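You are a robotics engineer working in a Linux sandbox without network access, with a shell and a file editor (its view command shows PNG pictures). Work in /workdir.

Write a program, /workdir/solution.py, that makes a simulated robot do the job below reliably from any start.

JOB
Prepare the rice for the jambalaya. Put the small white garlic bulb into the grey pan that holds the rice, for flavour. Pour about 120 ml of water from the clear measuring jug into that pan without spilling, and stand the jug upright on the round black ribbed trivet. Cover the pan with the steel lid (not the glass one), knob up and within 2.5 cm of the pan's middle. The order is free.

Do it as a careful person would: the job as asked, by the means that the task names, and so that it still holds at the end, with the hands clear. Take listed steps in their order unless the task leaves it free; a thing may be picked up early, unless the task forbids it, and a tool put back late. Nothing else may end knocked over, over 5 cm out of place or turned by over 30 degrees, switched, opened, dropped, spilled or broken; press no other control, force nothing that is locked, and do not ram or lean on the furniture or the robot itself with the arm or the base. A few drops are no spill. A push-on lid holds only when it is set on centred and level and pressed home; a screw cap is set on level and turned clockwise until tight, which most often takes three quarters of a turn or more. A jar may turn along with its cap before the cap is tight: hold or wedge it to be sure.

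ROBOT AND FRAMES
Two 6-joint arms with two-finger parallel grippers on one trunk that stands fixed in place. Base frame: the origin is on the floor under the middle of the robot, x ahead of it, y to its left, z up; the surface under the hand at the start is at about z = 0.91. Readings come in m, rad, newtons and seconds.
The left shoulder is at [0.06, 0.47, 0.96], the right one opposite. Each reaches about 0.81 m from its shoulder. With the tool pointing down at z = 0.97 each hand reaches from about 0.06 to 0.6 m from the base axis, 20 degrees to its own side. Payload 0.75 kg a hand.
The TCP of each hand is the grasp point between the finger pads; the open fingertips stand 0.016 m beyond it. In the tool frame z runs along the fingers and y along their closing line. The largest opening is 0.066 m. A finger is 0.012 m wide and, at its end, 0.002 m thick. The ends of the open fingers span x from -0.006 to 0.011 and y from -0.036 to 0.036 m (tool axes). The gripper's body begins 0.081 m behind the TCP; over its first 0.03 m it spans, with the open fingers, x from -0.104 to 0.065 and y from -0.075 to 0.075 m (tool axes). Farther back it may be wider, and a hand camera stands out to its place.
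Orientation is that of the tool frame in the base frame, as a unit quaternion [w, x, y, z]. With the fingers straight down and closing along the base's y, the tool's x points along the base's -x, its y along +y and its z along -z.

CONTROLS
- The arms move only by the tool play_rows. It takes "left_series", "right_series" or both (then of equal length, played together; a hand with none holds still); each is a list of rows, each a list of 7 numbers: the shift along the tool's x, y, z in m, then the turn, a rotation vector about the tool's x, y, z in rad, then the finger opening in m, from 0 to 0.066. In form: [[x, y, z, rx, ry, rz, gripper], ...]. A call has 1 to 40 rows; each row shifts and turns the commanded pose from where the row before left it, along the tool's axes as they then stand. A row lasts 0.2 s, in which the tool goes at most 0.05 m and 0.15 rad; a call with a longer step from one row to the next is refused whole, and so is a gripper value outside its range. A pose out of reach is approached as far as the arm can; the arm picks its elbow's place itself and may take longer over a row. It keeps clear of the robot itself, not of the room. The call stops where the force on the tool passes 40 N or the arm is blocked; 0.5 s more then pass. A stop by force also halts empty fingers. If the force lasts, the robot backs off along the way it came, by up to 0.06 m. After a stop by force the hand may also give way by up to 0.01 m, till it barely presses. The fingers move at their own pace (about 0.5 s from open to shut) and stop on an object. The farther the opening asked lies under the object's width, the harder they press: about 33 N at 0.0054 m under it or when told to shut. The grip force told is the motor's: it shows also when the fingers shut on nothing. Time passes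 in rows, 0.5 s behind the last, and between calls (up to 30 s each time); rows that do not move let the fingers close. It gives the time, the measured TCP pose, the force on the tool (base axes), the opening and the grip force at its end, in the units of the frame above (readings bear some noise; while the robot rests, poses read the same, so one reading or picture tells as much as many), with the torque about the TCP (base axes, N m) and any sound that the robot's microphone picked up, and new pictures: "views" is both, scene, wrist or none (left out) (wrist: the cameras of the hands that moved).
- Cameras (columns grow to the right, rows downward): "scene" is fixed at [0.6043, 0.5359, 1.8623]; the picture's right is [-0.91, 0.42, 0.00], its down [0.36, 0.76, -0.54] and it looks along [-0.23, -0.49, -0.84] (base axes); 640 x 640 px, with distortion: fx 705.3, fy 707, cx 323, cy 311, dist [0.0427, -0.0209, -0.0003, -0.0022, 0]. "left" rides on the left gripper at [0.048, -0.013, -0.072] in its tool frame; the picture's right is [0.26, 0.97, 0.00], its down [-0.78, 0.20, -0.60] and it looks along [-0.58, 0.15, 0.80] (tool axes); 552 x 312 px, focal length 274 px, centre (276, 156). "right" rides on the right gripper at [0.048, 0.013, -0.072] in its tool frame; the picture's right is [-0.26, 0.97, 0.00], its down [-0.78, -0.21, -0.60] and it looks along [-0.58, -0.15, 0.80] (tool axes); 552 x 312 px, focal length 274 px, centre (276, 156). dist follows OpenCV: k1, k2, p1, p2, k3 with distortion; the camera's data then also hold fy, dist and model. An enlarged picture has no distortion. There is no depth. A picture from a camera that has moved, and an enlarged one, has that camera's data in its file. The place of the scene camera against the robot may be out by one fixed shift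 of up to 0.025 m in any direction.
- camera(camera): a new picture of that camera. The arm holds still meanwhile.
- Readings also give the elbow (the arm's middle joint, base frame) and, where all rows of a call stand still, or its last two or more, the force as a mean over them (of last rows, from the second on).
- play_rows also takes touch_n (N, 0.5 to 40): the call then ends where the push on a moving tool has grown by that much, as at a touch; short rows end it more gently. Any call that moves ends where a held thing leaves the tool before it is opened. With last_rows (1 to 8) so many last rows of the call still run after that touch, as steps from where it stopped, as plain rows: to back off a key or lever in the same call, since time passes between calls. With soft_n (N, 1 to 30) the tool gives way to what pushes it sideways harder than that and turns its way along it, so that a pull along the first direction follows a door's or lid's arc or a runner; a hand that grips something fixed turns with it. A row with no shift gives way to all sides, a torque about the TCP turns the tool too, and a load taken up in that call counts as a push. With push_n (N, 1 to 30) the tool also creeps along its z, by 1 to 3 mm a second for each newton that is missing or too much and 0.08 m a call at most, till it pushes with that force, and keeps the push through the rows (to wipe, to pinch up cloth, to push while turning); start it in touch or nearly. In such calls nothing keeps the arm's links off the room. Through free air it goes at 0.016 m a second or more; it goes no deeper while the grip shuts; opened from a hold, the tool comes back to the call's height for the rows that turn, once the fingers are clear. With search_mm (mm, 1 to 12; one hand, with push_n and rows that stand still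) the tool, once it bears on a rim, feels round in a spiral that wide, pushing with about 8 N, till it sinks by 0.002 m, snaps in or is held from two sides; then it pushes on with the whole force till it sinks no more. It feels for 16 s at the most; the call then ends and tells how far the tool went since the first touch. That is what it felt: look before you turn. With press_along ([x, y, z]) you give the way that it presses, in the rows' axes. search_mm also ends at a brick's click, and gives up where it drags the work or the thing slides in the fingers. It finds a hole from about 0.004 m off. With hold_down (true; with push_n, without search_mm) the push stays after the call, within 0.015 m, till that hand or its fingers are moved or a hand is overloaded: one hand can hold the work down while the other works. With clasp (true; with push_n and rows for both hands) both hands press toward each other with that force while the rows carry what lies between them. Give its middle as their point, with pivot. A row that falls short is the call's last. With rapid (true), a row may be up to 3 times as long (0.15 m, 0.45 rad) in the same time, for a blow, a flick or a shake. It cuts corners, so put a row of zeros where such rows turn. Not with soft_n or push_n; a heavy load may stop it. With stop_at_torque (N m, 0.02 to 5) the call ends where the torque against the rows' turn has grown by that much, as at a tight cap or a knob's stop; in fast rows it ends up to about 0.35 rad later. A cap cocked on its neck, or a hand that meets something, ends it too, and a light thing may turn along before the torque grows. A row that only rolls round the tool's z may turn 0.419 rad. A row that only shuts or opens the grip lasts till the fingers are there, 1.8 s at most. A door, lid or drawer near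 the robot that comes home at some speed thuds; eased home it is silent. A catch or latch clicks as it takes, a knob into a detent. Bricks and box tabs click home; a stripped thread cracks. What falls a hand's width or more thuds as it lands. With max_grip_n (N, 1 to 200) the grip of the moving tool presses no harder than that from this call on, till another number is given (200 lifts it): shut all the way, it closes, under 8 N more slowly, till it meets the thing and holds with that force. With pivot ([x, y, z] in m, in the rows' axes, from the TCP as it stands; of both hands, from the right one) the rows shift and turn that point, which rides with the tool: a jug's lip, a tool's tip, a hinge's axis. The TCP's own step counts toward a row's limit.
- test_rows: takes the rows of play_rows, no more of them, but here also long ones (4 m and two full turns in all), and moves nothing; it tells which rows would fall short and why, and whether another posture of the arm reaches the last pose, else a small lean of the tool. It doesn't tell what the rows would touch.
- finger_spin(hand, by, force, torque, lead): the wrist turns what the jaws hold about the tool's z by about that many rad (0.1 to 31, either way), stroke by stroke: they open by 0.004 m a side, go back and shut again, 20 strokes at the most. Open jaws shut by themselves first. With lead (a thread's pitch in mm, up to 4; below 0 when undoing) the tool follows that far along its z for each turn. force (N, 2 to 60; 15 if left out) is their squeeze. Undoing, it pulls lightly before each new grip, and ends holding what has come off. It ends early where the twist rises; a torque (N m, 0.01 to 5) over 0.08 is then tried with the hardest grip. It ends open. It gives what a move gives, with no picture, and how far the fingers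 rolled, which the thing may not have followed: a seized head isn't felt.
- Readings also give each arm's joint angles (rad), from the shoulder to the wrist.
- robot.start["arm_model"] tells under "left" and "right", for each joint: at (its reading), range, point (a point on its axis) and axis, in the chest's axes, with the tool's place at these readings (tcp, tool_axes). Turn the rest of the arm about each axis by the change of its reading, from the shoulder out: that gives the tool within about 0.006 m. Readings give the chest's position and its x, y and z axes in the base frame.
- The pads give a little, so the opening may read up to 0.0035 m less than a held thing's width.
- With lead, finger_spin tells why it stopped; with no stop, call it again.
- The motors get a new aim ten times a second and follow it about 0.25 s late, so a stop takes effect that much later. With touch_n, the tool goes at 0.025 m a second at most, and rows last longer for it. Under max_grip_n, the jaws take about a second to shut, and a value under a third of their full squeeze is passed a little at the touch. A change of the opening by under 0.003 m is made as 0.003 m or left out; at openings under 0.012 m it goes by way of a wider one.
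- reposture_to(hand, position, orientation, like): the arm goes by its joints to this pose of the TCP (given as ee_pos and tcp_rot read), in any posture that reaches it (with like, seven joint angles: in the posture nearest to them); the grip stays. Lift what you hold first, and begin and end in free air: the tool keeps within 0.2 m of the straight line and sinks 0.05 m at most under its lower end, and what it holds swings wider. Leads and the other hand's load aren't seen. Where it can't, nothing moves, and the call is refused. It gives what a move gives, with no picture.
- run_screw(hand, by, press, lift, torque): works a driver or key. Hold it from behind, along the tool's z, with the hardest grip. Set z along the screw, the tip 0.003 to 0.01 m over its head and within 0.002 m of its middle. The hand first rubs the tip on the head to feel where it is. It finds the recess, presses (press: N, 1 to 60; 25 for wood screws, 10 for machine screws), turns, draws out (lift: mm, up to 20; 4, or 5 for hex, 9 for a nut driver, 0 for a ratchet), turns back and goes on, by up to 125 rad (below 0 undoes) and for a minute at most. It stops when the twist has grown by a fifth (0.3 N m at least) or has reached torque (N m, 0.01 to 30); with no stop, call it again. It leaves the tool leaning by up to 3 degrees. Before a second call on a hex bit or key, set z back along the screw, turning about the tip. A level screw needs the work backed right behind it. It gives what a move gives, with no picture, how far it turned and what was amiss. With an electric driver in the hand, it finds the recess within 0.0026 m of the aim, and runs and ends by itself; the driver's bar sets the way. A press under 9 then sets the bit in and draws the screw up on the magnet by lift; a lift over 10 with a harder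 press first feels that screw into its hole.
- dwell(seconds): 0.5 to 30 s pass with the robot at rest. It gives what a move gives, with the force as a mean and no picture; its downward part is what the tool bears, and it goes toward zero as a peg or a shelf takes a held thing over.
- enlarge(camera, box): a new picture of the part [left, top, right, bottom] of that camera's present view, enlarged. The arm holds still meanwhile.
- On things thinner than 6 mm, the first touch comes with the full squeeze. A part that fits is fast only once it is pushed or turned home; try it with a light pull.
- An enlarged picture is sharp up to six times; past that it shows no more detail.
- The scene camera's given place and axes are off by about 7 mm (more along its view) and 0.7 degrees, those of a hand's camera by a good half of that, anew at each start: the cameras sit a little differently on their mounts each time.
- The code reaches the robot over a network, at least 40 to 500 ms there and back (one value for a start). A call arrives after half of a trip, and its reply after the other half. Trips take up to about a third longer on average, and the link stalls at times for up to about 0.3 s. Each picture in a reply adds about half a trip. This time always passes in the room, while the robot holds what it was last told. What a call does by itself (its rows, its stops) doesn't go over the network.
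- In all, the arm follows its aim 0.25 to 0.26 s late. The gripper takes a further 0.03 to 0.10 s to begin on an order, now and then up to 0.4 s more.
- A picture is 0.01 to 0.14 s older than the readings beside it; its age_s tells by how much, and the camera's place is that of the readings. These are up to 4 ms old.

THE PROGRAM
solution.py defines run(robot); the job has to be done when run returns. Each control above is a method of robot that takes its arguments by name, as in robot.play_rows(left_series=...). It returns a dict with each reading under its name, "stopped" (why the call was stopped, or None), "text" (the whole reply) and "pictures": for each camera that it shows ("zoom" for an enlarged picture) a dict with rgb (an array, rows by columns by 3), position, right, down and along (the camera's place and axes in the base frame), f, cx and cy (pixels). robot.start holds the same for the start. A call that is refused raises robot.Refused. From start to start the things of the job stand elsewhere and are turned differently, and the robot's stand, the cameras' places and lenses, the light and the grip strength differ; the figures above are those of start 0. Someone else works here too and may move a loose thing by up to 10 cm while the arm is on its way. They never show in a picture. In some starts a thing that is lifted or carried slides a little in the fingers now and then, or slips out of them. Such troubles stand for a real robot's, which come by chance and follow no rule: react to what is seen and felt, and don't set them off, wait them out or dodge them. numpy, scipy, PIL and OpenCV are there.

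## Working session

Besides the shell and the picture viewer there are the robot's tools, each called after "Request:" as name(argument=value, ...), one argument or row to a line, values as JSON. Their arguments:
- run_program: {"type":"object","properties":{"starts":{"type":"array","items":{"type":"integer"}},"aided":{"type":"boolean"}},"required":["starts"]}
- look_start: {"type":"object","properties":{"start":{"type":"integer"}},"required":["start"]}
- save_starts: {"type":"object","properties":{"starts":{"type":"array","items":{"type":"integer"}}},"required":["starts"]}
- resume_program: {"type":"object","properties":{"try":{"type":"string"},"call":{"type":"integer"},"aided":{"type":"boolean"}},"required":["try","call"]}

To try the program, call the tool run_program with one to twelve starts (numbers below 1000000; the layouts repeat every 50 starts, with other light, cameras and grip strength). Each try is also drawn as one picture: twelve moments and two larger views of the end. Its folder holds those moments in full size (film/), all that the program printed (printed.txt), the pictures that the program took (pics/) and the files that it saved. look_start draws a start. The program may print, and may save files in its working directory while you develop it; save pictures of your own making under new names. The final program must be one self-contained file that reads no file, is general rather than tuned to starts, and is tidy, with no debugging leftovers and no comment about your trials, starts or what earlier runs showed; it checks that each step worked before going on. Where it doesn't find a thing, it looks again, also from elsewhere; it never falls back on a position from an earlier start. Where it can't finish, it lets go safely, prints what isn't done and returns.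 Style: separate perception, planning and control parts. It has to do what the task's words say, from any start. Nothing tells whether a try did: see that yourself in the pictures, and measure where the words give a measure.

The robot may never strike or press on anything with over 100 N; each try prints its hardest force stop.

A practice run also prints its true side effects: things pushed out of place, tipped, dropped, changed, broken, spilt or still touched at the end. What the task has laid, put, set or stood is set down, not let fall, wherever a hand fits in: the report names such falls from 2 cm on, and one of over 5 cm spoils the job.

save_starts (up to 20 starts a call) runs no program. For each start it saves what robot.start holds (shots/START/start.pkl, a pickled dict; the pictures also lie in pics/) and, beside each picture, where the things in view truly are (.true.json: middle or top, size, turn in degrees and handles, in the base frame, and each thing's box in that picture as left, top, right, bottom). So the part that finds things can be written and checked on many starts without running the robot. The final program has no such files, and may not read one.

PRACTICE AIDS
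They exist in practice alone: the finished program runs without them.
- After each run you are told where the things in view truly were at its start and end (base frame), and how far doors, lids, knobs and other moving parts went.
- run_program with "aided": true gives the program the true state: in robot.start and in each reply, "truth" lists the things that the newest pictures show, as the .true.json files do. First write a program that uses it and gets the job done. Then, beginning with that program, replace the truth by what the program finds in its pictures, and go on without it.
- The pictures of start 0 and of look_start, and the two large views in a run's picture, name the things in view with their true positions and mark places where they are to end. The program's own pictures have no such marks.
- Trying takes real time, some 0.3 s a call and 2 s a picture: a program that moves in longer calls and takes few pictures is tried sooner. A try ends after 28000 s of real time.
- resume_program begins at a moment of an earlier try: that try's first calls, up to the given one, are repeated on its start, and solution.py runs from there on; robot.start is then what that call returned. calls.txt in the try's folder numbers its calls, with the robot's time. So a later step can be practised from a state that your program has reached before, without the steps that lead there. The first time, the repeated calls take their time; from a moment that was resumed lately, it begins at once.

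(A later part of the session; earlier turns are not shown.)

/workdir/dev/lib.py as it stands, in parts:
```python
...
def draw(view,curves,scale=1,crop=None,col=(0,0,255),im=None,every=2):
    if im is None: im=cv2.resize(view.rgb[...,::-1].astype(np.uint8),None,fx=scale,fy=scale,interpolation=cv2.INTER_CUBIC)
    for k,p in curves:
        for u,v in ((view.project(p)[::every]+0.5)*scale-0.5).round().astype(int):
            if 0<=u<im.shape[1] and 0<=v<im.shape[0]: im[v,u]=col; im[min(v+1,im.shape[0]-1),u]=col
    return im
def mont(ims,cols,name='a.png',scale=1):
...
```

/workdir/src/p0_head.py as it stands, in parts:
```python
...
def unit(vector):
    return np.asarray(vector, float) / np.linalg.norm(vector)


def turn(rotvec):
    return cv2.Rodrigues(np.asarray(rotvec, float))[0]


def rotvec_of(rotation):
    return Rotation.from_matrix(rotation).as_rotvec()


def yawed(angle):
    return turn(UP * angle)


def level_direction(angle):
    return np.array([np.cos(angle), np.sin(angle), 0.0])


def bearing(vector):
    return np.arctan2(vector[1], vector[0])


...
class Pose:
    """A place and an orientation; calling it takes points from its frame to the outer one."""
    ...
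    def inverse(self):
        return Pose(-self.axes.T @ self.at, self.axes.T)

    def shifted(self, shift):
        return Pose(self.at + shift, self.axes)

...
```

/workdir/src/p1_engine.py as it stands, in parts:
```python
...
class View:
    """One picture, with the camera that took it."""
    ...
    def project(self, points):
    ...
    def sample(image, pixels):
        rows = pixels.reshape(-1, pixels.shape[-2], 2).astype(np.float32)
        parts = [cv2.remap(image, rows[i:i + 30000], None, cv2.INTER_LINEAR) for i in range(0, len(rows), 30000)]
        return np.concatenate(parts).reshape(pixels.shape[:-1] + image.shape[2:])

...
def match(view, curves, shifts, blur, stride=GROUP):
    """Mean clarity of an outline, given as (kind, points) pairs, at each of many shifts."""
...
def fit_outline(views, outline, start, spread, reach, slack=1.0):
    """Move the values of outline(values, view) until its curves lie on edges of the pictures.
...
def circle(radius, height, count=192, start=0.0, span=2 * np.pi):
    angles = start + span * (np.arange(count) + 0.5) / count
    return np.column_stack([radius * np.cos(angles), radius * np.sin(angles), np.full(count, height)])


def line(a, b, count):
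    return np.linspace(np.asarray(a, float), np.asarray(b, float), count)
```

View /workdir/pics/a.png

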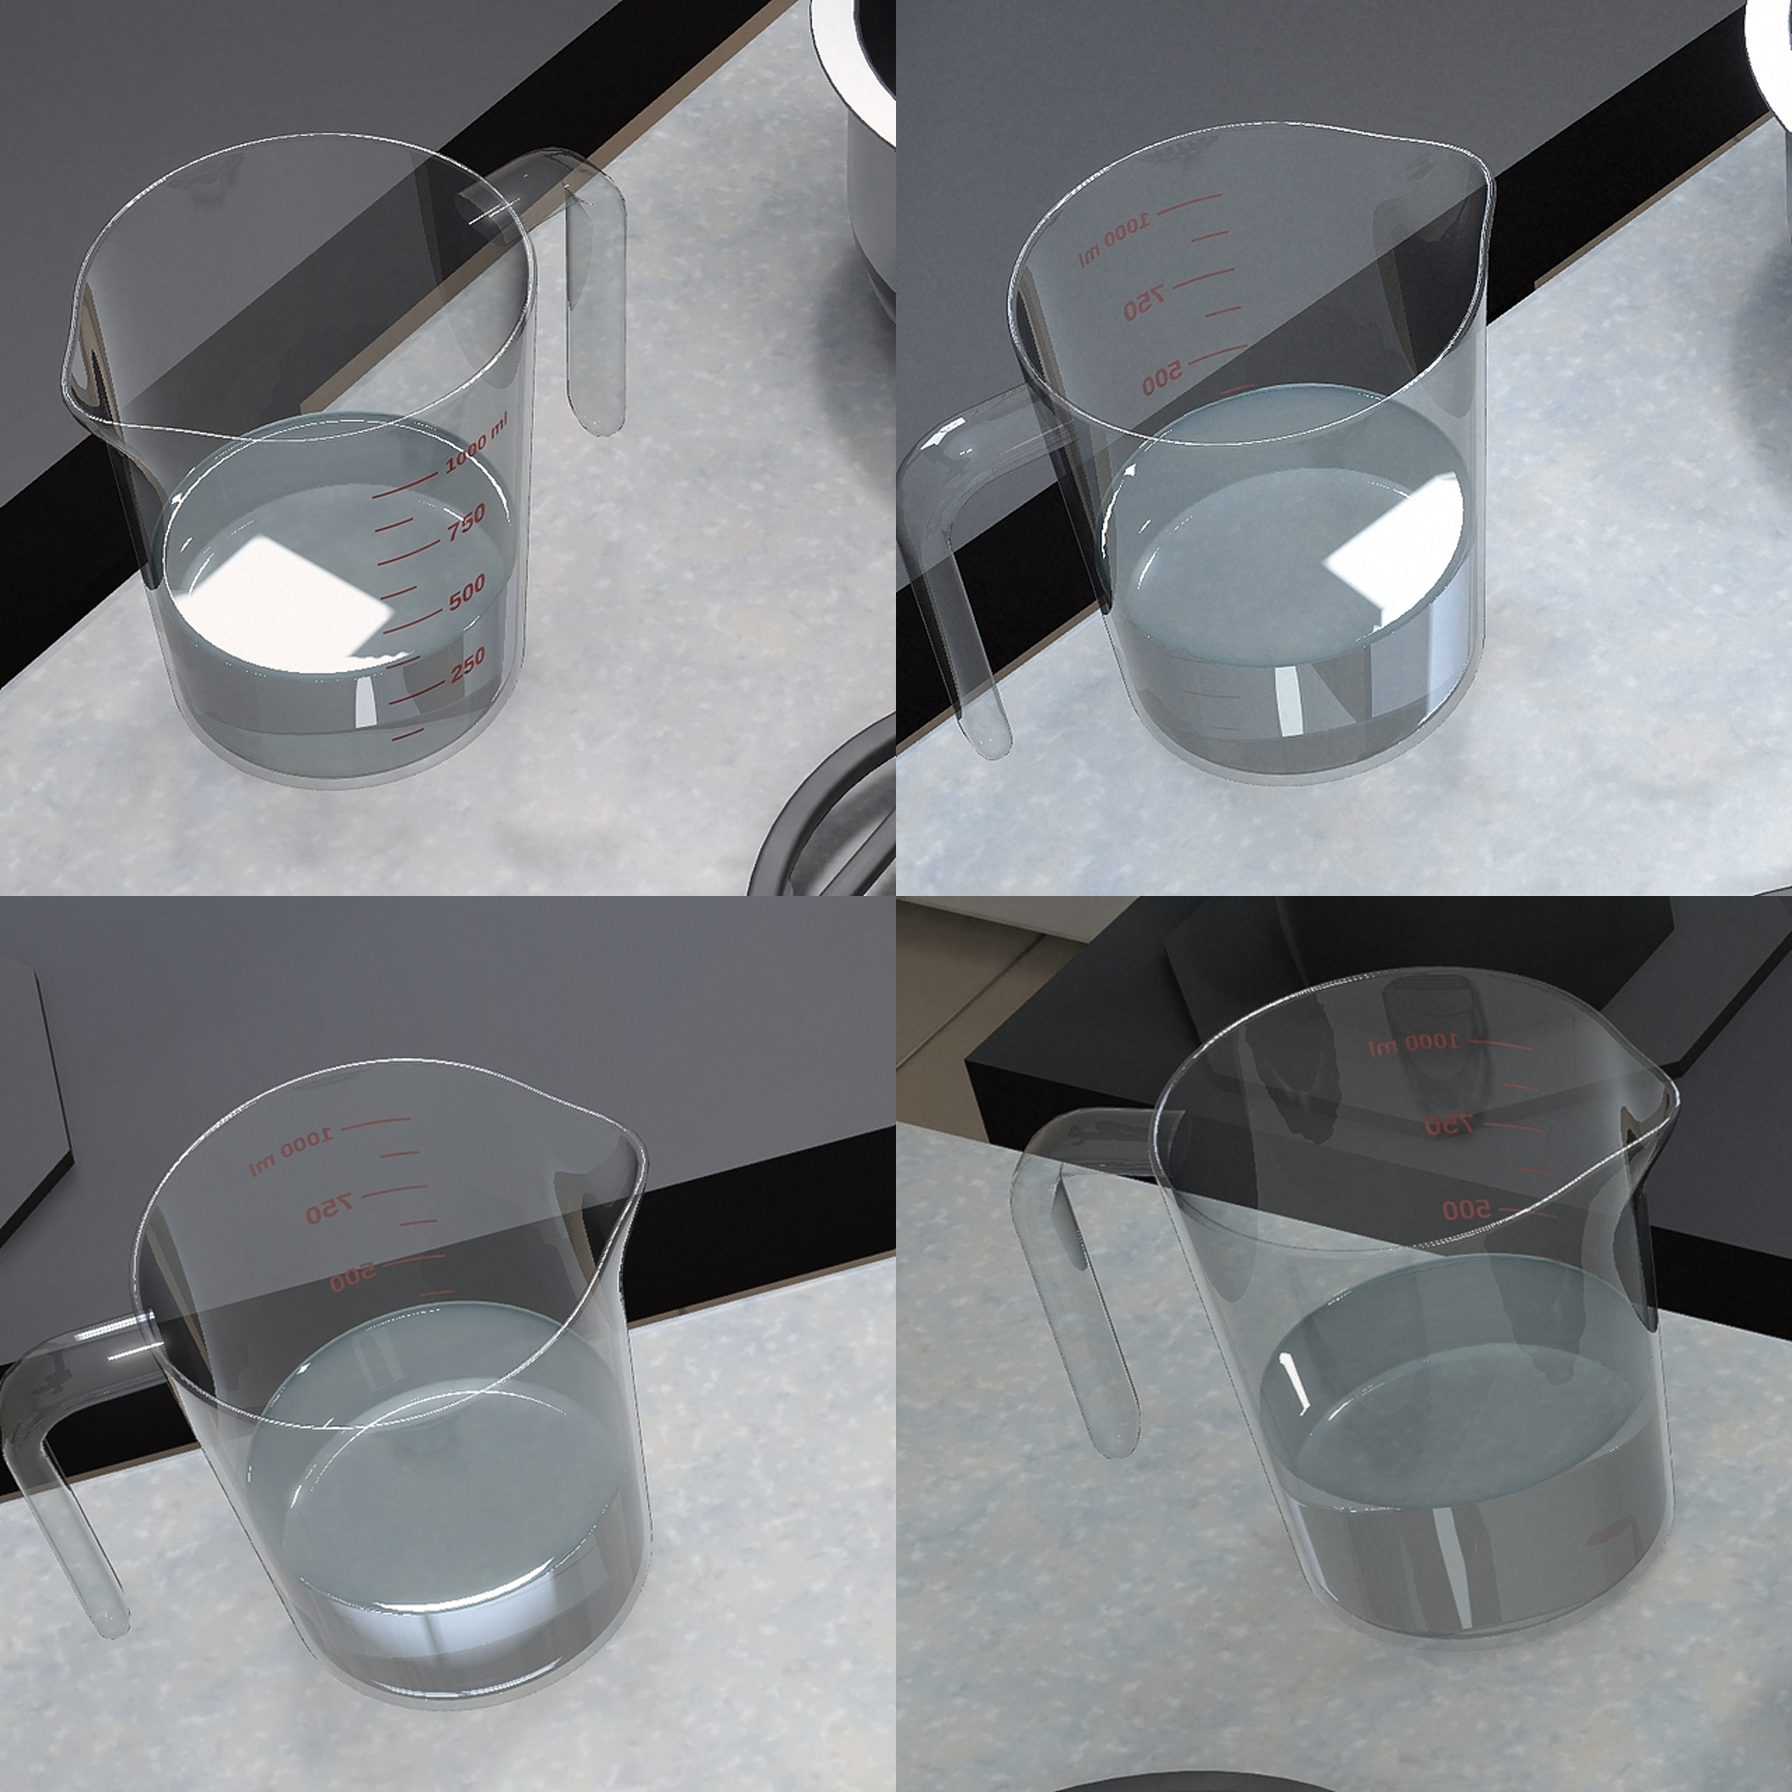

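```bash
cd /workdir && cat >> dev/lib.py <<'E'
def calls(run): return pickle.load(open(f'/workdir/runs/{run}/calls.pkl','rb'))
def truths(r):
    T={}
    for t in r.get('truth',[]):
        if 'centre' in t: T.setdefault(t['name'],t)
    return T
def true_pose(T,name):
    t=T[name]; c=np.array(t['centre'],float); c[2]=t['foot_top_z'][0]; a=rad(t['yaw'])
    if name=='measuring jug': c=c-0.013*level_direction(a)
    return Pose(c,yawed(a))
def flank(eye,heights,radii,kind):
    slope=np.gradient(radii,heights); rho=np.hypot(eye[0],eye[1])
    half=np.arccos(np.clip((radii+slope*(eye[2]-heights))/rho,-1,1)); out=[]
    for s in (1,-1):
        a=bearing(eye)+s*half; p=np.column_stack([radii*np.cos(a),radii*np.sin(a),heights]); out.append((kind,p[::s]))
    return out
E
cat > dev/jugfit.py <<'E'
exec(open('/workdir/dev/lib.py').read())
names='rr s w dz a b aw zb rb hx0 hx1 ax ay zo ro'.split()
sh=np.array([0.0592,0.0135,0.33,0.0,0.0535,0.042,0.0515,0.005,0.05,0.0935,0.0935,0.006,0.010,0.001,0.051])
sp=np.array([1e-5,0.001,0.05,0.001,0.001,0.01,0.001,0.001,0.001,0.002,0.002,0.001,0.001,0.001,0.001])
def model(sh,eye,level):
    rr,s,w,dz,a,b,aw,zb,rb,hx0,hx1,ax,ay,zo,ro=sh
    t=2*np.pi*(np.arange(256)+.5)/256; g=np.exp(-((t-np.pi)/w)**2); r=rr+s*g
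    out=[('glint',np.column_stack([r*np.cos(t),r*np.sin(t),0.1445-dz*g]))]
    z=np.linspace(0.012,0.11,48); out+=flank(eye,z,a+b*z,'glass')
    out.append(('water',circle(aw+b*level,level)))
    out.append(('dark inside',circle(rb,zb,64,bearing(eye)-1.0,2.0)))
    out.append(('glass',circle(ro,zo,64,bearing(eye)-1.0,2.0)))
    v=unit((eye-[0.0935,0,0])[:2]); n=np.array([-v[1],v[0]]); e=np.array([ax*ax*n[0],ay*ay*n[1],0])/np.hypot(ax*n[0],ay*n[1])
    for k in(1,-1): out.append(('glass',line([hx0,0,0.04],[hx1,0,0.11],48)+k*e))
    return out
data=[]
for run in ['007_start2','007_start6','007_start7','007_start10','007_start24','007_start33','010_start4','009_start4','011_start3','011_start9','008_start54']:
    st,C=calls(run); z=[r for n,nm,kw,r in C if nm=='enlarge']
    if not z: continue
    v=View(z[0]['pictures']['zoom']); P=true_pose(truths(st),'measuring jug')
    u=v.project(P.at+[0,0,0.07]); 
    if not(100<u[0]<540 and 100<u[1]<540): print('skip',run); continue
    eye=P.inverse()(v.camera.at); g=np.mgrid[-40:41:1.5,-40:41:1.5,-30:31:15].reshape(3,-1).T/1000
    g=g@v.camera.axes.T
    m=[(k,P(p)) for k,p in model(sh,eye,0.04)[:3]]
    sc=match(v,m,g,3.0); P=P.shifted(g[sc.argmax()])
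    lv=np.arange(0.02,0.07,0.0005); s2=[match(v,[('water',P(circle(0.0515+0.042*l,l)))],np.zeros((1,3)),2.0)[0] for l in lv]
    data.append([run,v,P,lv[np.argmax(s2)]]); print(run,g[sc.argmax()],sc.max(),lv[np.argmax(s2)],max(s2))
for it in range(4):
    res=[];wt=[];ims=[]
    for d in data:
        run,v,P,l=d
        def pose(x): return Pose(P.at+x[:3],turn(x[3:6])@P.axes)
        def ol(x,view):
            Q=pose(x); return [(k,Q(p)) for k,p in model(x[7:],Q.inverse()(view.camera.at),x[6])]
        f=fit_outline([v],ol,[0,0,0,0,0,0,l,*sh],[0.01]*3+[0.012,0.012,0.03,0.003]+list(sp),10 if it==0 else 4)
        d[2]=pose(f.values); d[3]=f.values[6]; res.append(f.values[7:]); wt.append(1/f.doubt[7:]**2)
        if it==3: print(run,f.values[6:],f.support.round(2),np.degrees(d[2].tilt).round(2)); ims.append(draw(v,ol(f.values,v),1,every=4))
    sh=np.median(res,0); print(dict(zip(names,sh.round(4).tolist())))
mont(ims[:6],3)
un=[]
for run,v,P,l in data:
    A,Z=np.meshgrid(np.radians(np.arange(-120,-20,0.5)),np.arange(0.145,0,-0.00025)); R=sh[4]+sh[5]*Z
    im=v.sample(v.rgb,v.project(P(np.dstack([R*np.cos(A),R*np.sin(A),Z])))); un.append(im[...,::-1].astype(np.uint8))
    red=(im[...,0]-im[...,1])[:,55:75].mean(1); red=cv2.GaussianBlur(red[:,None],(0,0),1.5)[:,0]; red-=cv2.GaussianBlur(red[:,None],(0,0),8)[:,0]
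    pk=[i for i in range(1,len(red)-1) if red[i]>max(red[i-1],red[i+1],4)]; print(run,Z[pk,0][::-1])
mont(un,8,'b.png')
E
python dev/jugfit.py
```

```text
007_start2 [-0.0006  0.0139 -0.0334] 0.7894062302535232 0.05300000000000003 0.5929950062723057
007_start6 [-0.0339  0.0019 -0.0215] 0.7942497134745016 0.043500000000000025 0.6926676104132136
007_start7 [-0.0051  0.004  -0.0173] 0.8287519583852613 0.05050000000000003 0.6110180168019611
007_start10 [-0.0019 -0.0242 -0.0242] 0.9526640718972774 0.04650000000000003 0.4987295909987102
007_start24 [-0.0167 -0.0236 -0.0083] 0.7280382315642039 0.05150000000000003 0.6426045111934127
007_start33 [-0.0177  0.0024 -0.0045] 0.7158556190160673 0.05300000000000003 0.6668703488408133
010_start4 [-0.0202 -0.0036 -0.0048] 0.8229743147583217 0.043500000000000025 0.5833611750073612
009_start4 [-0.0202 -0.0036 -0.0048] 0.8224592559514324 0.043500000000000025 0.5822300482926162
011_start3 [ 0.0028  0.0093 -0.0133] 0.8061390324075571 0.043000000000000024 0.4713590509879413
011_start9 [ 0.0208  0.0219 -0.0064] 0.7195159925483279 0.03000000000000001 0.3499037933211501
008_start54 [ 0.0315 -0.0003 -0.0238] 0.5523429457157373 0.02 0.30593877484383625
{'rr': 0.0592, 's': 0.0124, 'w': 0.3106, 'dz': 0.0002, 'a': 0.0525, 'b': 0.0468, 'aw': 0.0497, 'zb': 0.0048, 'rb': 0.0501, 'hx0': 0.0939, 'hx1': 0.096, 'ax': 0.0062, 'ay': 0.0101, 'zo': 0.0014, 'ro': 0.05}
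{'rr': 0.0592, 's': 0.0119, 'w': 0.3035, 'dz': 0.0003, 'a': 0.0519, 'b': 0.0579, 'aw': 0.0489, 'zb': 0.0043, 'rb': 0.0505, 'hx0': 0.0943, 'hx1': 0.0966, 'ax': 0.0063, 'ay': 0.0102, 'zo': 0.0017, 'ro': 0.0493}
{'rr': 0.0592, 's': 0.0118, 'w': 0.3035, 'dz': 0.0003, 'a': 0.0513, 'b': 0.0631, 'aw': 0.0486, 'zb': 0.0041, 'rb': 0.0505, 'hx0': 0.0946, 'hx1': 0.0967, 'ax': 0.0064, 'ay': 0.0103, 'zo': 0.0019, 'ro': 0.0491}
007_start2 [0.0533 0.0592 0.0117 0.3021 0.0004 0.0509 0.0665 0.0483 0.0036 0.0503 0.0948 0.0973 0.0066 0.0107 0.0022 0.049 ] [0.99 0.96 0.99 0.76 0.64 0.99 0.88 0.99] 0.73
007_start6 [0.0453 0.0592 0.0116 0.3096 0.0001 0.0509 0.0671 0.0483 0.0037 0.0503 0.0939 0.0964 0.0067 0.0105 0.0021 0.0489] [0.99 0.98 0.99 0.77 0.6  0.99 0.97 0.99] 0.3
007_start7 [0.0498 0.0592 0.012  0.3085 0.0004 0.0511 0.0672 0.0484 0.0032 0.0509 0.094  0.0967 0.0068 0.0104 0.0016 0.0493] [0.97 0.97 0.96 0.79 0.44 0.98 1.   0.97] 0.18
007_start10 [0.048  0.0592 0.012  0.3085 0.0004 0.0513 0.0651 0.0486 0.0046 0.0494 0.095  0.0975 0.0054 0.0103 0.0022 0.0498] [0.99 0.99 0.99 0.66 0.39 0.98 0.99 0.96] 0.58
007_start24 [0.0511 0.0592 0.0118 0.2946 0.0002 0.0509 0.067  0.0483 0.0037 0.0502 0.0944 0.0971 0.0055 0.0102 0.0021 0.0489] [0.99 0.96 0.99 0.78 0.61 0.93 1.   1.  ] 1.22
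007_start33 [0.0527 0.0592 0.0123 0.3094 0.0005 0.0509 0.0654 0.0483 0.0038 0.0504 0.0939 0.0962 0.0065 0.0103 0.0021 0.0489] [0.83 0.97 0.95 0.77 0.36 0.96 0.99 0.97] 0.81
010_start4 [0.0442 0.0592 0.0118 0.3029 0.0002 0.051  0.0658 0.0485 0.0039 0.0506 0.0946 0.0974 0.0064 0.0103 0.0019 0.0493] [0.98 0.98 0.98 0.65 0.33 0.96 0.99 0.97] 0.69
009_start4 [0.0443 0.0592 0.0118 0.3027 0.0002 0.051  0.0658 0.0485 0.0039 0.0506 0.0946 0.0974 0.0064 0.0103 0.0018 0.0492] [0.98 0.98 0.98 0.65 0.33 0.96 0.99 0.97] 0.68
011_start3 [0.0464 0.0592 0.0116 0.3012 0.0001 0.0509 0.0659 0.0483 0.0041 0.0499 0.0942 0.0969 0.0066 0.0114 0.0019 0.0489] [0.99 1.   1.   0.71 0.46 0.97 0.99 0.99] 0.26
011_start9 [0.0367 0.0592 0.0115 0.3072 0.0001 0.0513 0.0615 0.0469 0.004  0.0498 0.0942 0.0968 0.0066 0.0114 0.0017 0.0489] [0.81 0.99 0.29 0.53 0.44 0.97 0.99 0.99] 0.92
008_start54 [0.0243 0.0592 0.0121 0.2689 0.0001 0.0525 0.0685 0.0486 0.0041 0.0505 0.0958 0.0958 0.0065 0.0108 0.002  0.0488] [0.44 0.99 0.24 0.33 0.01 0.37 0.99 0.51] 1.13
{'rr': 0.0592, 's': 0.0118, 'w': 0.3029, 'dz': 0.0002, 'a': 0.051, 'b': 0.0659, 'aw': 0.0483, 'zb': 0.0039, 'rb': 0.0503, 'hx0': 0.0944, 'hx1': 0.0969, 'ax': 0.0065, 'ay': 0.0104, 'zo': 0.002, 'ro': 0.0489}
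007_start2 [0.0967 0.1195 0.1222]
007_start6 [0.0322 0.0365 0.063  0.0657 0.0675 0.0912 0.0957 0.119  0.1212]
007_start7 [0.0632 0.0657 0.068  0.0917 0.0965 0.1192 0.1222]
007_start10 [0.0627 0.0652 0.067  0.0912 0.096  0.119  0.1217]
007_start24 [0.0637 0.0662 0.0682 0.092  0.0967 0.1192 0.1222]
007_start33 [0.0635 0.0662 0.0682 0.092  0.0967 0.1192 0.1222]
010_start4 [0.0962]
009_start4 [0.0962]
011_start3 []
011_start9 []
008_start54 []
```

View /workdir/pics/a.png

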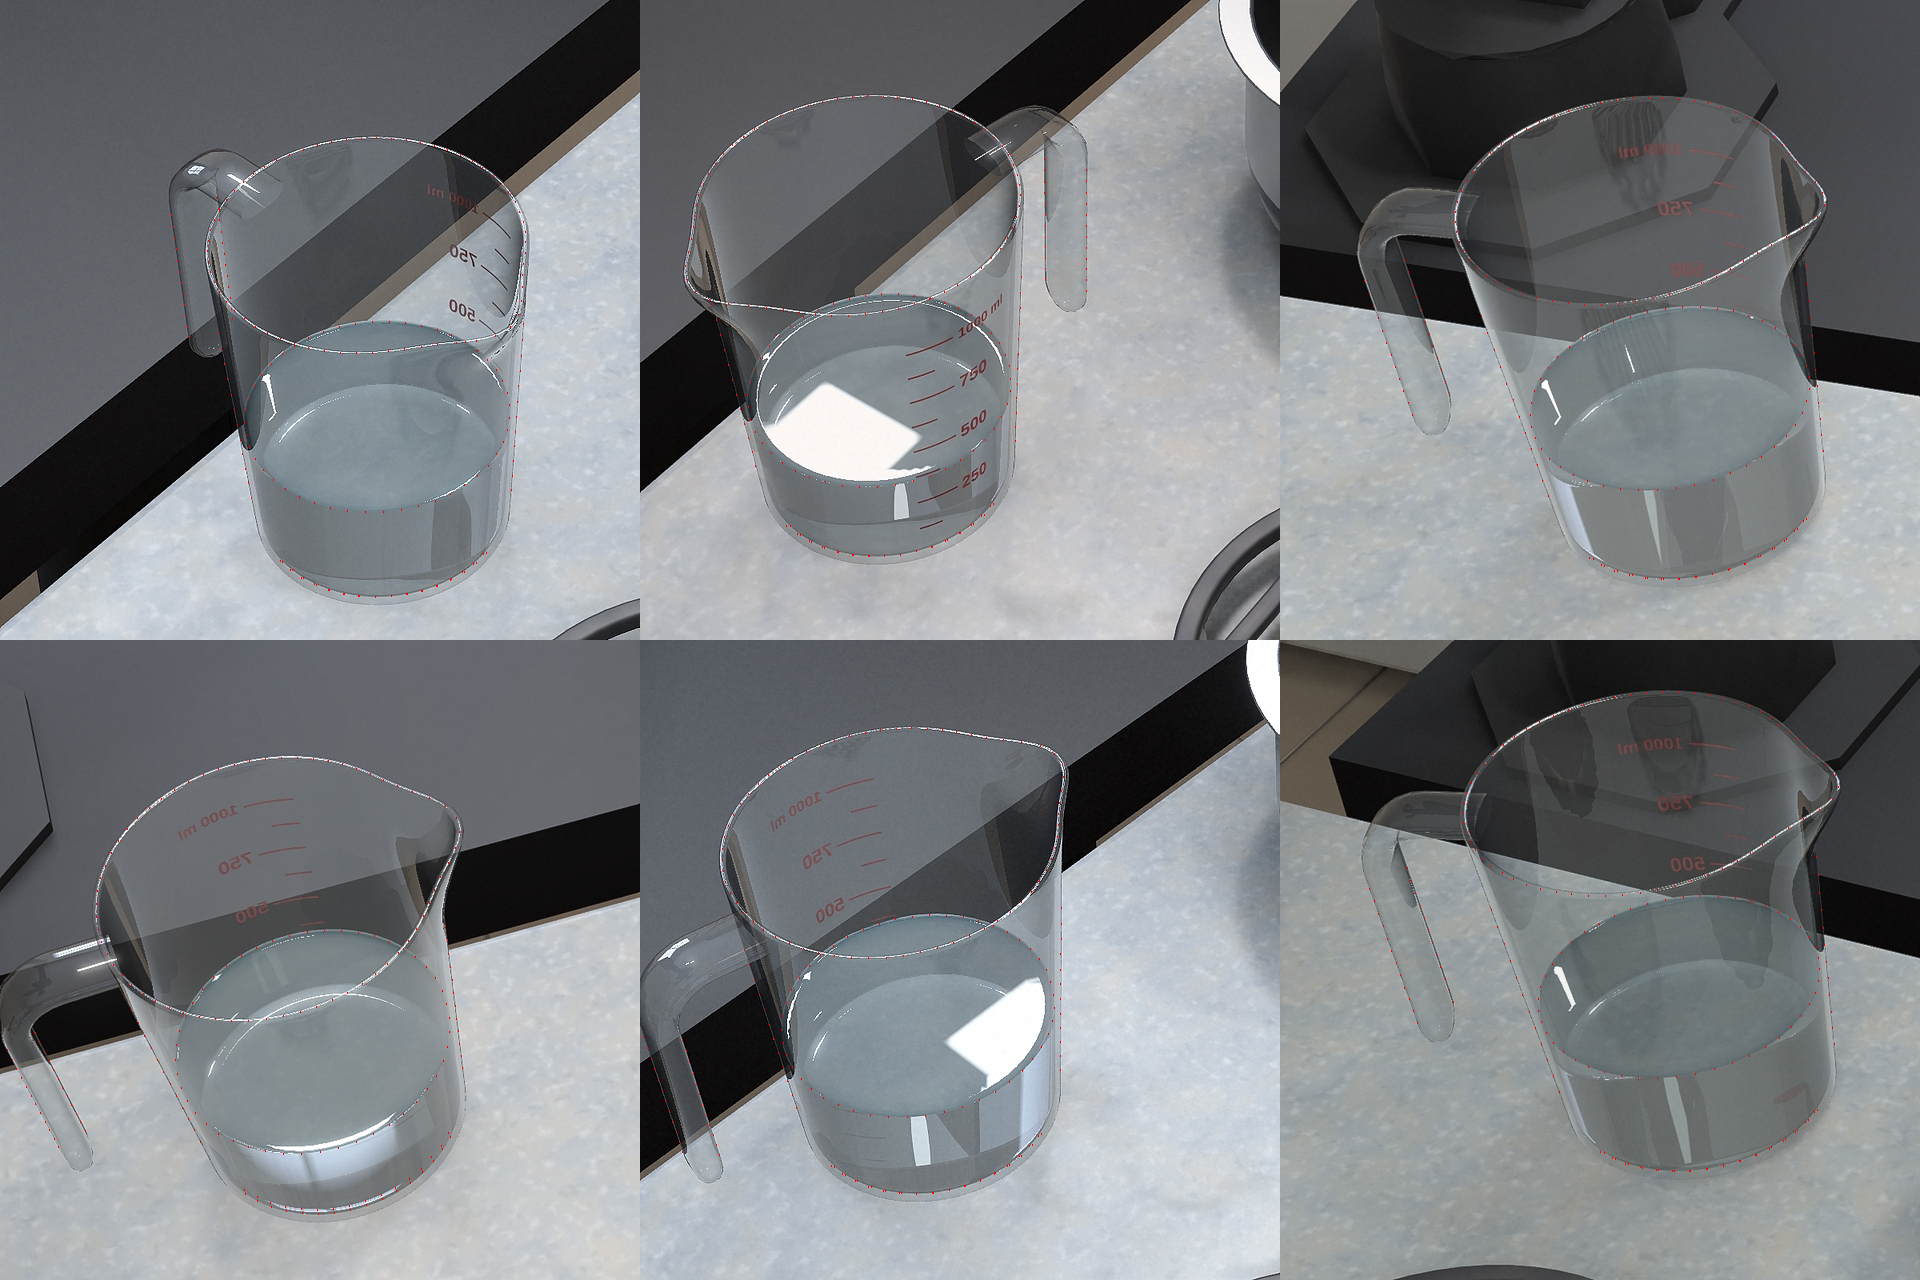

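```bash
cd /workdir && python - <<'E'
s=open('dev/jugfit.py').read()
s=s.replace("sh=np.array([0.0592,0.0135,0.33,0.0,0.0535,0.042,0.0515,0.005,0.05,0.0935,0.0935,0.006,0.010,0.001,0.051])","sh=np.array([0.0592,0.0118,0.303,0.0002,0.051,0.066,0.0483,0.003,0.0485,0.0944,0.0969,0.0065,0.0104,0.0,0.051])")
s=s.replace("0.0515+0.042*l","0.0483+0.066*l").replace("10 if it==0 else 4","6 if it==0 else 3").replace("np.arange(-120,-20,0.5)","np.arange(-140,-20,0.5)").replace("[:,55:75]","[:,45:60]")
s=s.replace(",'011_start9','008_start54'","")
open('dev/jugfit.py','w').write(s)
E
python dev/jugfit.py | tail -20
```

```text
{'rr': 0.0592, 's': 0.0117, 'w': 0.3013, 'dz': 0.0002, 'a': 0.0508, 'b': 0.0672, 'aw': 0.0483, 'zb': 0.0022, 'rb': 0.0489, 'hx0': 0.0945, 'hx1': 0.0973, 'ax': 0.0063, 'ay': 0.0104, 'zo': -0.0004, 'ro': 0.051}
007_start2 [ 0.0535  0.0592  0.0117  0.3006  0.0003  0.0508  0.0672  0.0482  0.002   0.0489  0.095   0.0975  0.0065  0.0107 -0.0004  0.051 ] [0.99 0.96 0.99 0.76 0.65 0.95 0.82 0.99] 0.73
007_start6 [ 0.0454  0.0592  0.0116  0.3086  0.      0.0508  0.0677  0.0482  0.0021  0.0489  0.094   0.0965  0.0066  0.0106 -0.0004  0.0509] [0.99 0.98 0.99 0.77 0.61 0.95 0.97 0.99] 0.3
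007_start7 [ 0.05    0.0592  0.0119  0.3067  0.0004  0.051   0.0679  0.0483  0.0018  0.0493  0.0944  0.0972  0.0063  0.0103 -0.0012  0.0511] [0.97 0.97 0.95 0.79 0.45 0.76 0.73 0.97] 0.14
007_start10 [ 0.0491  0.0592  0.0118  0.3037  0.0004  0.0509  0.0665  0.0484  0.0018  0.0492  0.0946  0.0972  0.0054  0.0103 -0.0009  0.0511] [0.99 0.99 0.99 0.66 0.48 0.92 0.99 0.88] 0.73
007_start24 [ 0.0512  0.0592  0.0118  0.2934  0.0002  0.0508  0.0675  0.0483  0.0021  0.0489  0.0944  0.097   0.0055  0.0103 -0.0005  0.0508] [0.99 0.96 0.99 0.77 0.62 0.94 1.   1.  ] 1.19
007_start33 [ 0.0531  0.0592  0.0121  0.3057  0.0004  0.0507  0.066   0.0481  0.0027  0.0486  0.094   0.0966  0.006   0.0102 -0.0003  0.0505] [0.86 0.97 0.95 0.75 0.37 0.75 0.74 0.97] 0.69
010_start4 [ 0.0448  0.0592  0.0117  0.3008  0.0001  0.0508  0.0672  0.0484  0.002   0.0492  0.0945  0.0973  0.0063  0.0104 -0.0006  0.0511] [0.98 0.9  0.98 0.65 0.34 0.94 0.99 0.97] 0.55
009_start4 [ 0.0448  0.0592  0.0117  0.3007  0.0001  0.0508  0.0673  0.0484  0.002   0.0492  0.0945  0.0973  0.0063  0.0104 -0.0006  0.0511] [0.98 0.98 0.98 0.65 0.34 0.94 0.99 0.97] 0.54
011_start3 [ 0.0465  0.0592  0.0116  0.3012  0.      0.0507  0.0678  0.0482  0.0021  0.0489  0.0942  0.0974  0.0064  0.0105 -0.0002  0.0509] [0.99 1.   1.   0.71 0.47 0.98 0.97 0.83] 0.23
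{'rr': 0.0592, 's': 0.0117, 'w': 0.3012, 'dz': 0.0002, 'a': 0.0508, 'b': 0.0673, 'aw': 0.0483, 'zb': 0.002, 'rb': 0.0489, 'hx0': 0.0944, 'hx1': 0.0972, 'ax': 0.0063, 'ay': 0.0104, 'zo': -0.0005, 'ro': 0.051}
007_start2 []
007_start6 [0.0537]
007_start7 [0.0802 0.1077]
007_start10 [0.0065]
007_start24 [0.0507]
007_start33 []
010_start4 []
009_start4 []
011_start3 []
```

View /workdir/pics/b.png

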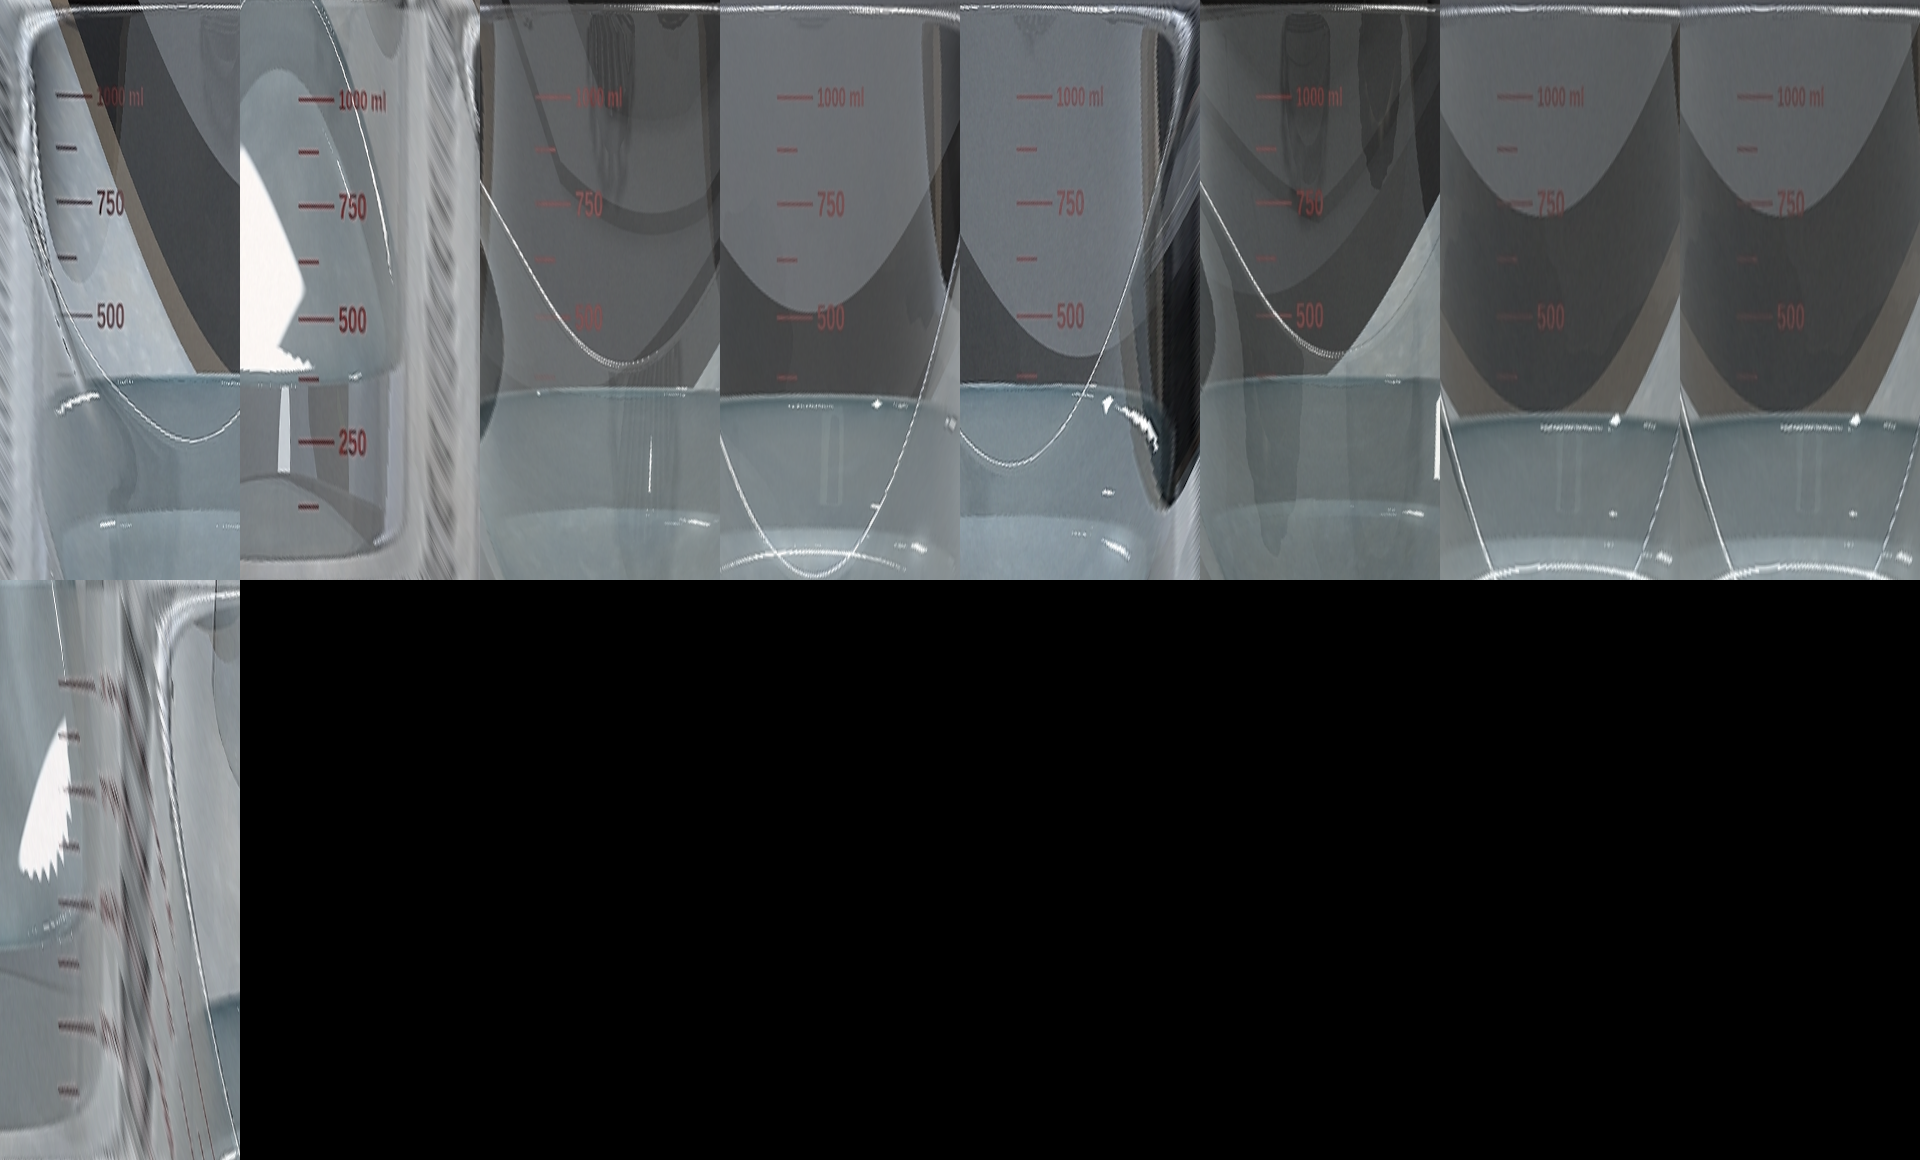

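```bash
cd /workdir
cat > dev/objfit.py <<'E'
exec(open('/workdir/dev/lib.py').read())
def pan(sh,eye):
    ri,ro,zo,rb,zb,a,b=sh; z=np.linspace(0.035,0.07,24)
    return [('dark inside',circle(ri,0.104)),('step',circle(ro,zo)),('step',circle(rb,zb,48,bearing(eye)-0.9,1.8))]+flank(eye,z,a+b*z,'step')
def lid(sh,eye):
    ro,zo,rk,zt,zb,rs=sh; b=bearing(eye)
    return [('step',circle(ro,zo)),('dark inside',circle(rk,zt,32,b+np.pi/2,np.pi)),('dark inside',circle(rk,zb,32,b-np.pi/2,np.pi))]+flank(eye,np.linspace(0.03,0.036,8),np.full(8,rs),'dark inside')
def trivet(sh,eye):
    ro,zt,zb=sh; b=bearing(eye)
    return [('dark inside',circle(ro,zt,96,b+np.pi/2,np.pi)),('dark inside',circle(ro,zb,96,b-np.pi/2,np.pi))]
spec={'rice pan':(pan,[0.080,0.0965,0.103,0.083,0.025,0.083,0.02],[0.001,1e-5,0.001,0.003,0.004,0.002,0.03],1),
'steel lid':(lid,[0.0897,0.002,0.0185,0.0525,0.045,0.010],[1e-5,0.001,0.001,0.001,0.002,0.002],2),
'trivet':(trivet,[0.09,0.016,0.011],[1e-5,0.001,0.001],4)}
ims=[]
for name,(model,sh,sp,k) in spec.items():
  data=[]
  for run in ['007_start2','007_start6','007_start7','007_start10','007_start24','007_start33']:
    st,C=calls(run); z=[r for n,nm,kw,r in C if nm=='enlarge']
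    if k>=len(z): continue
    v=View(z[k]['pictures']['zoom']); P=true_pose(truths(st),name)
    eye=P.inverse()(v.camera.at); g=np.mgrid[-40:41:1.5,-40:41:1.5,-30:31:15].reshape(3,-1).T/1000@v.camera.axes.T
    sc=match(v,[(k_,P(p)) for k_,p in model(sh,eye)[:3]],g,3.0); data.append([run,v,P.shifted(g[sc.argmax()])])
  for it in range(5):
    res=[]
    for j,d in enumerate(data):
        run,v,P=d
        def pose(x): return Pose(P.at+x[:3],turn([*x[3:5],0])@P.axes)
        def ol(x,view):
            Q=pose(x); return [(k_,Q(p)) for k_,p in model(x[5:],Q.inverse()(view.camera.at))]
        f=fit_outline([v],ol,[0,0,0,0,0,*sh],[0.01]*3+[0.012,0.012]+list(sp),12 if it<2 else 4)
        d[2]=pose(f.values); res.append(f.values[5:])
        if it==4:
            print(run,f.values[5:],f.support.round(2),np.degrees(rotvec_of(d[2].axes@true_pose(truths(calls(run)[0]),name).axes.T)).round(2),d[2].at-true_pose(truths(calls(run)[0]),name).at)
            if j<3: ims.append(draw(v,ol(f.values,v),1,every=2))
    sh=np.median(res,0)
  print(name,sh)
mont(ims,3)
E
python dev/objfit.py
```

```text
007_start2 [0.0824 0.0965 0.105  0.0841 0.0303 0.0841 0.0121] [0.84 0.78 0.99 0.54 0.58] [ 0.27 -0.5   0.  ] [ 0.012   0.0068 -0.0224]
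007_start6 [0.0822 0.0965 0.105  0.0842 0.0304 0.0845 0.0023] [0.94 0.71 0.99 0.76 0.77] [-0.05  0.29  0.  ] [-0.0255 -0.0035 -0.0135]
007_start7 [0.0834 0.0965 0.104  0.0839 0.0295 0.084  0.007 ] [0.93 0.99 0.98 0.36 0.48] [ 0.13 -0.01 -0.  ] [ 0.0126  0.0124 -0.0052]
007_start10 [0.0834 0.0965 0.104  0.0844 0.0303 0.0851 0.0203] [0.92 0.96 0.97 0.16 0.16] [-0.46 -0.5   0.  ] [ 0.0083 -0.0232 -0.0115]
007_start24 [0.0825 0.0965 0.1049 0.084  0.0303 0.0839 0.015 ] [0.85 0.95 0.99 0.44 0.92] [-0.74  0.97  0.  ] [-0.0126 -0.0287 -0.0082]
007_start33 [0.0834 0.0965 0.104  0.0838 0.0294 0.0837 0.014 ] [0.86 0.98 0.99 0.48 0.51] [-0.67  0.24 -0.  ] [-0.007   0.0082  0.0015]
rice pan [0.0829 0.0965 0.1045 0.084  0.0303 0.0841 0.013 ]
007_start2 [0.0897 0.0015 0.0188 0.053  0.0451 0.01  ] [0.73 0.14 0.17 0.   0.  ] [ 0.31 -0.58  0.  ] [ 0.0247 -0.0179  0.0052]
007_start6 [0.0897 0.002  0.0188 0.0525 0.0449 0.01  ] [0.93 0.07 0.18 0.   0.  ] [-0.1   0.19  0.  ] [-0.02   -0.0232  0.0066]
007_start7 [0.0897 0.0021 0.0188 0.0525 0.0448 0.01  ] [0.88 0.   0.24 0.   0.  ] [ 0.13  0.15 -0.  ] [0.026  0.0077 0.016 ]
007_start10 [0.0897 0.0021 0.0187 0.0525 0.0448 0.0099] [0.9  0.   0.18 0.04 0.01] [-0.27 -0.51  0.  ] [ 0.0122 -0.0313  0.0096]
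007_start24 [0.0897 0.002  0.0187 0.0525 0.0449 0.01  ] [0.94 0.   0.18 0.   0.  ] [-0.62  0.95  0.  ] [-0.0046 -0.0471  0.0053]
007_start33 [0.0897 0.0024 0.0181 0.052  0.0458 0.01  ] [0.69 0.93 0.67 0.   0.  ] [-0.95  2.74  0.01] [0.0091 0.0105 0.0199]
steel lid [0.0897 0.002  0.0187 0.0525 0.0449 0.01  ]
007_start2 [0.09   0.0155 0.0114] [0.9  0.78] [ 0.41 -0.4  -0.  ] [ 0.0108 -0.0004 -0.0154]
007_start10 [0.09   0.0155 0.0115] [0.9  0.67] [-0.38 -0.29  0.  ] [ 0.0135 -0.0241 -0.0049]
007_start24 [0.09   0.0157 0.0113] [0.89 0.75] [-0.63  1.17  0.  ] [-0.0103 -0.0326 -0.0022]
007_start33 [0.09   0.0155 0.0114] [0.88 0.28] [-0.89  0.48  0.  ] [-0.0053  0.0082  0.0058]
trivet [0.09   0.0155 0.0114]
```

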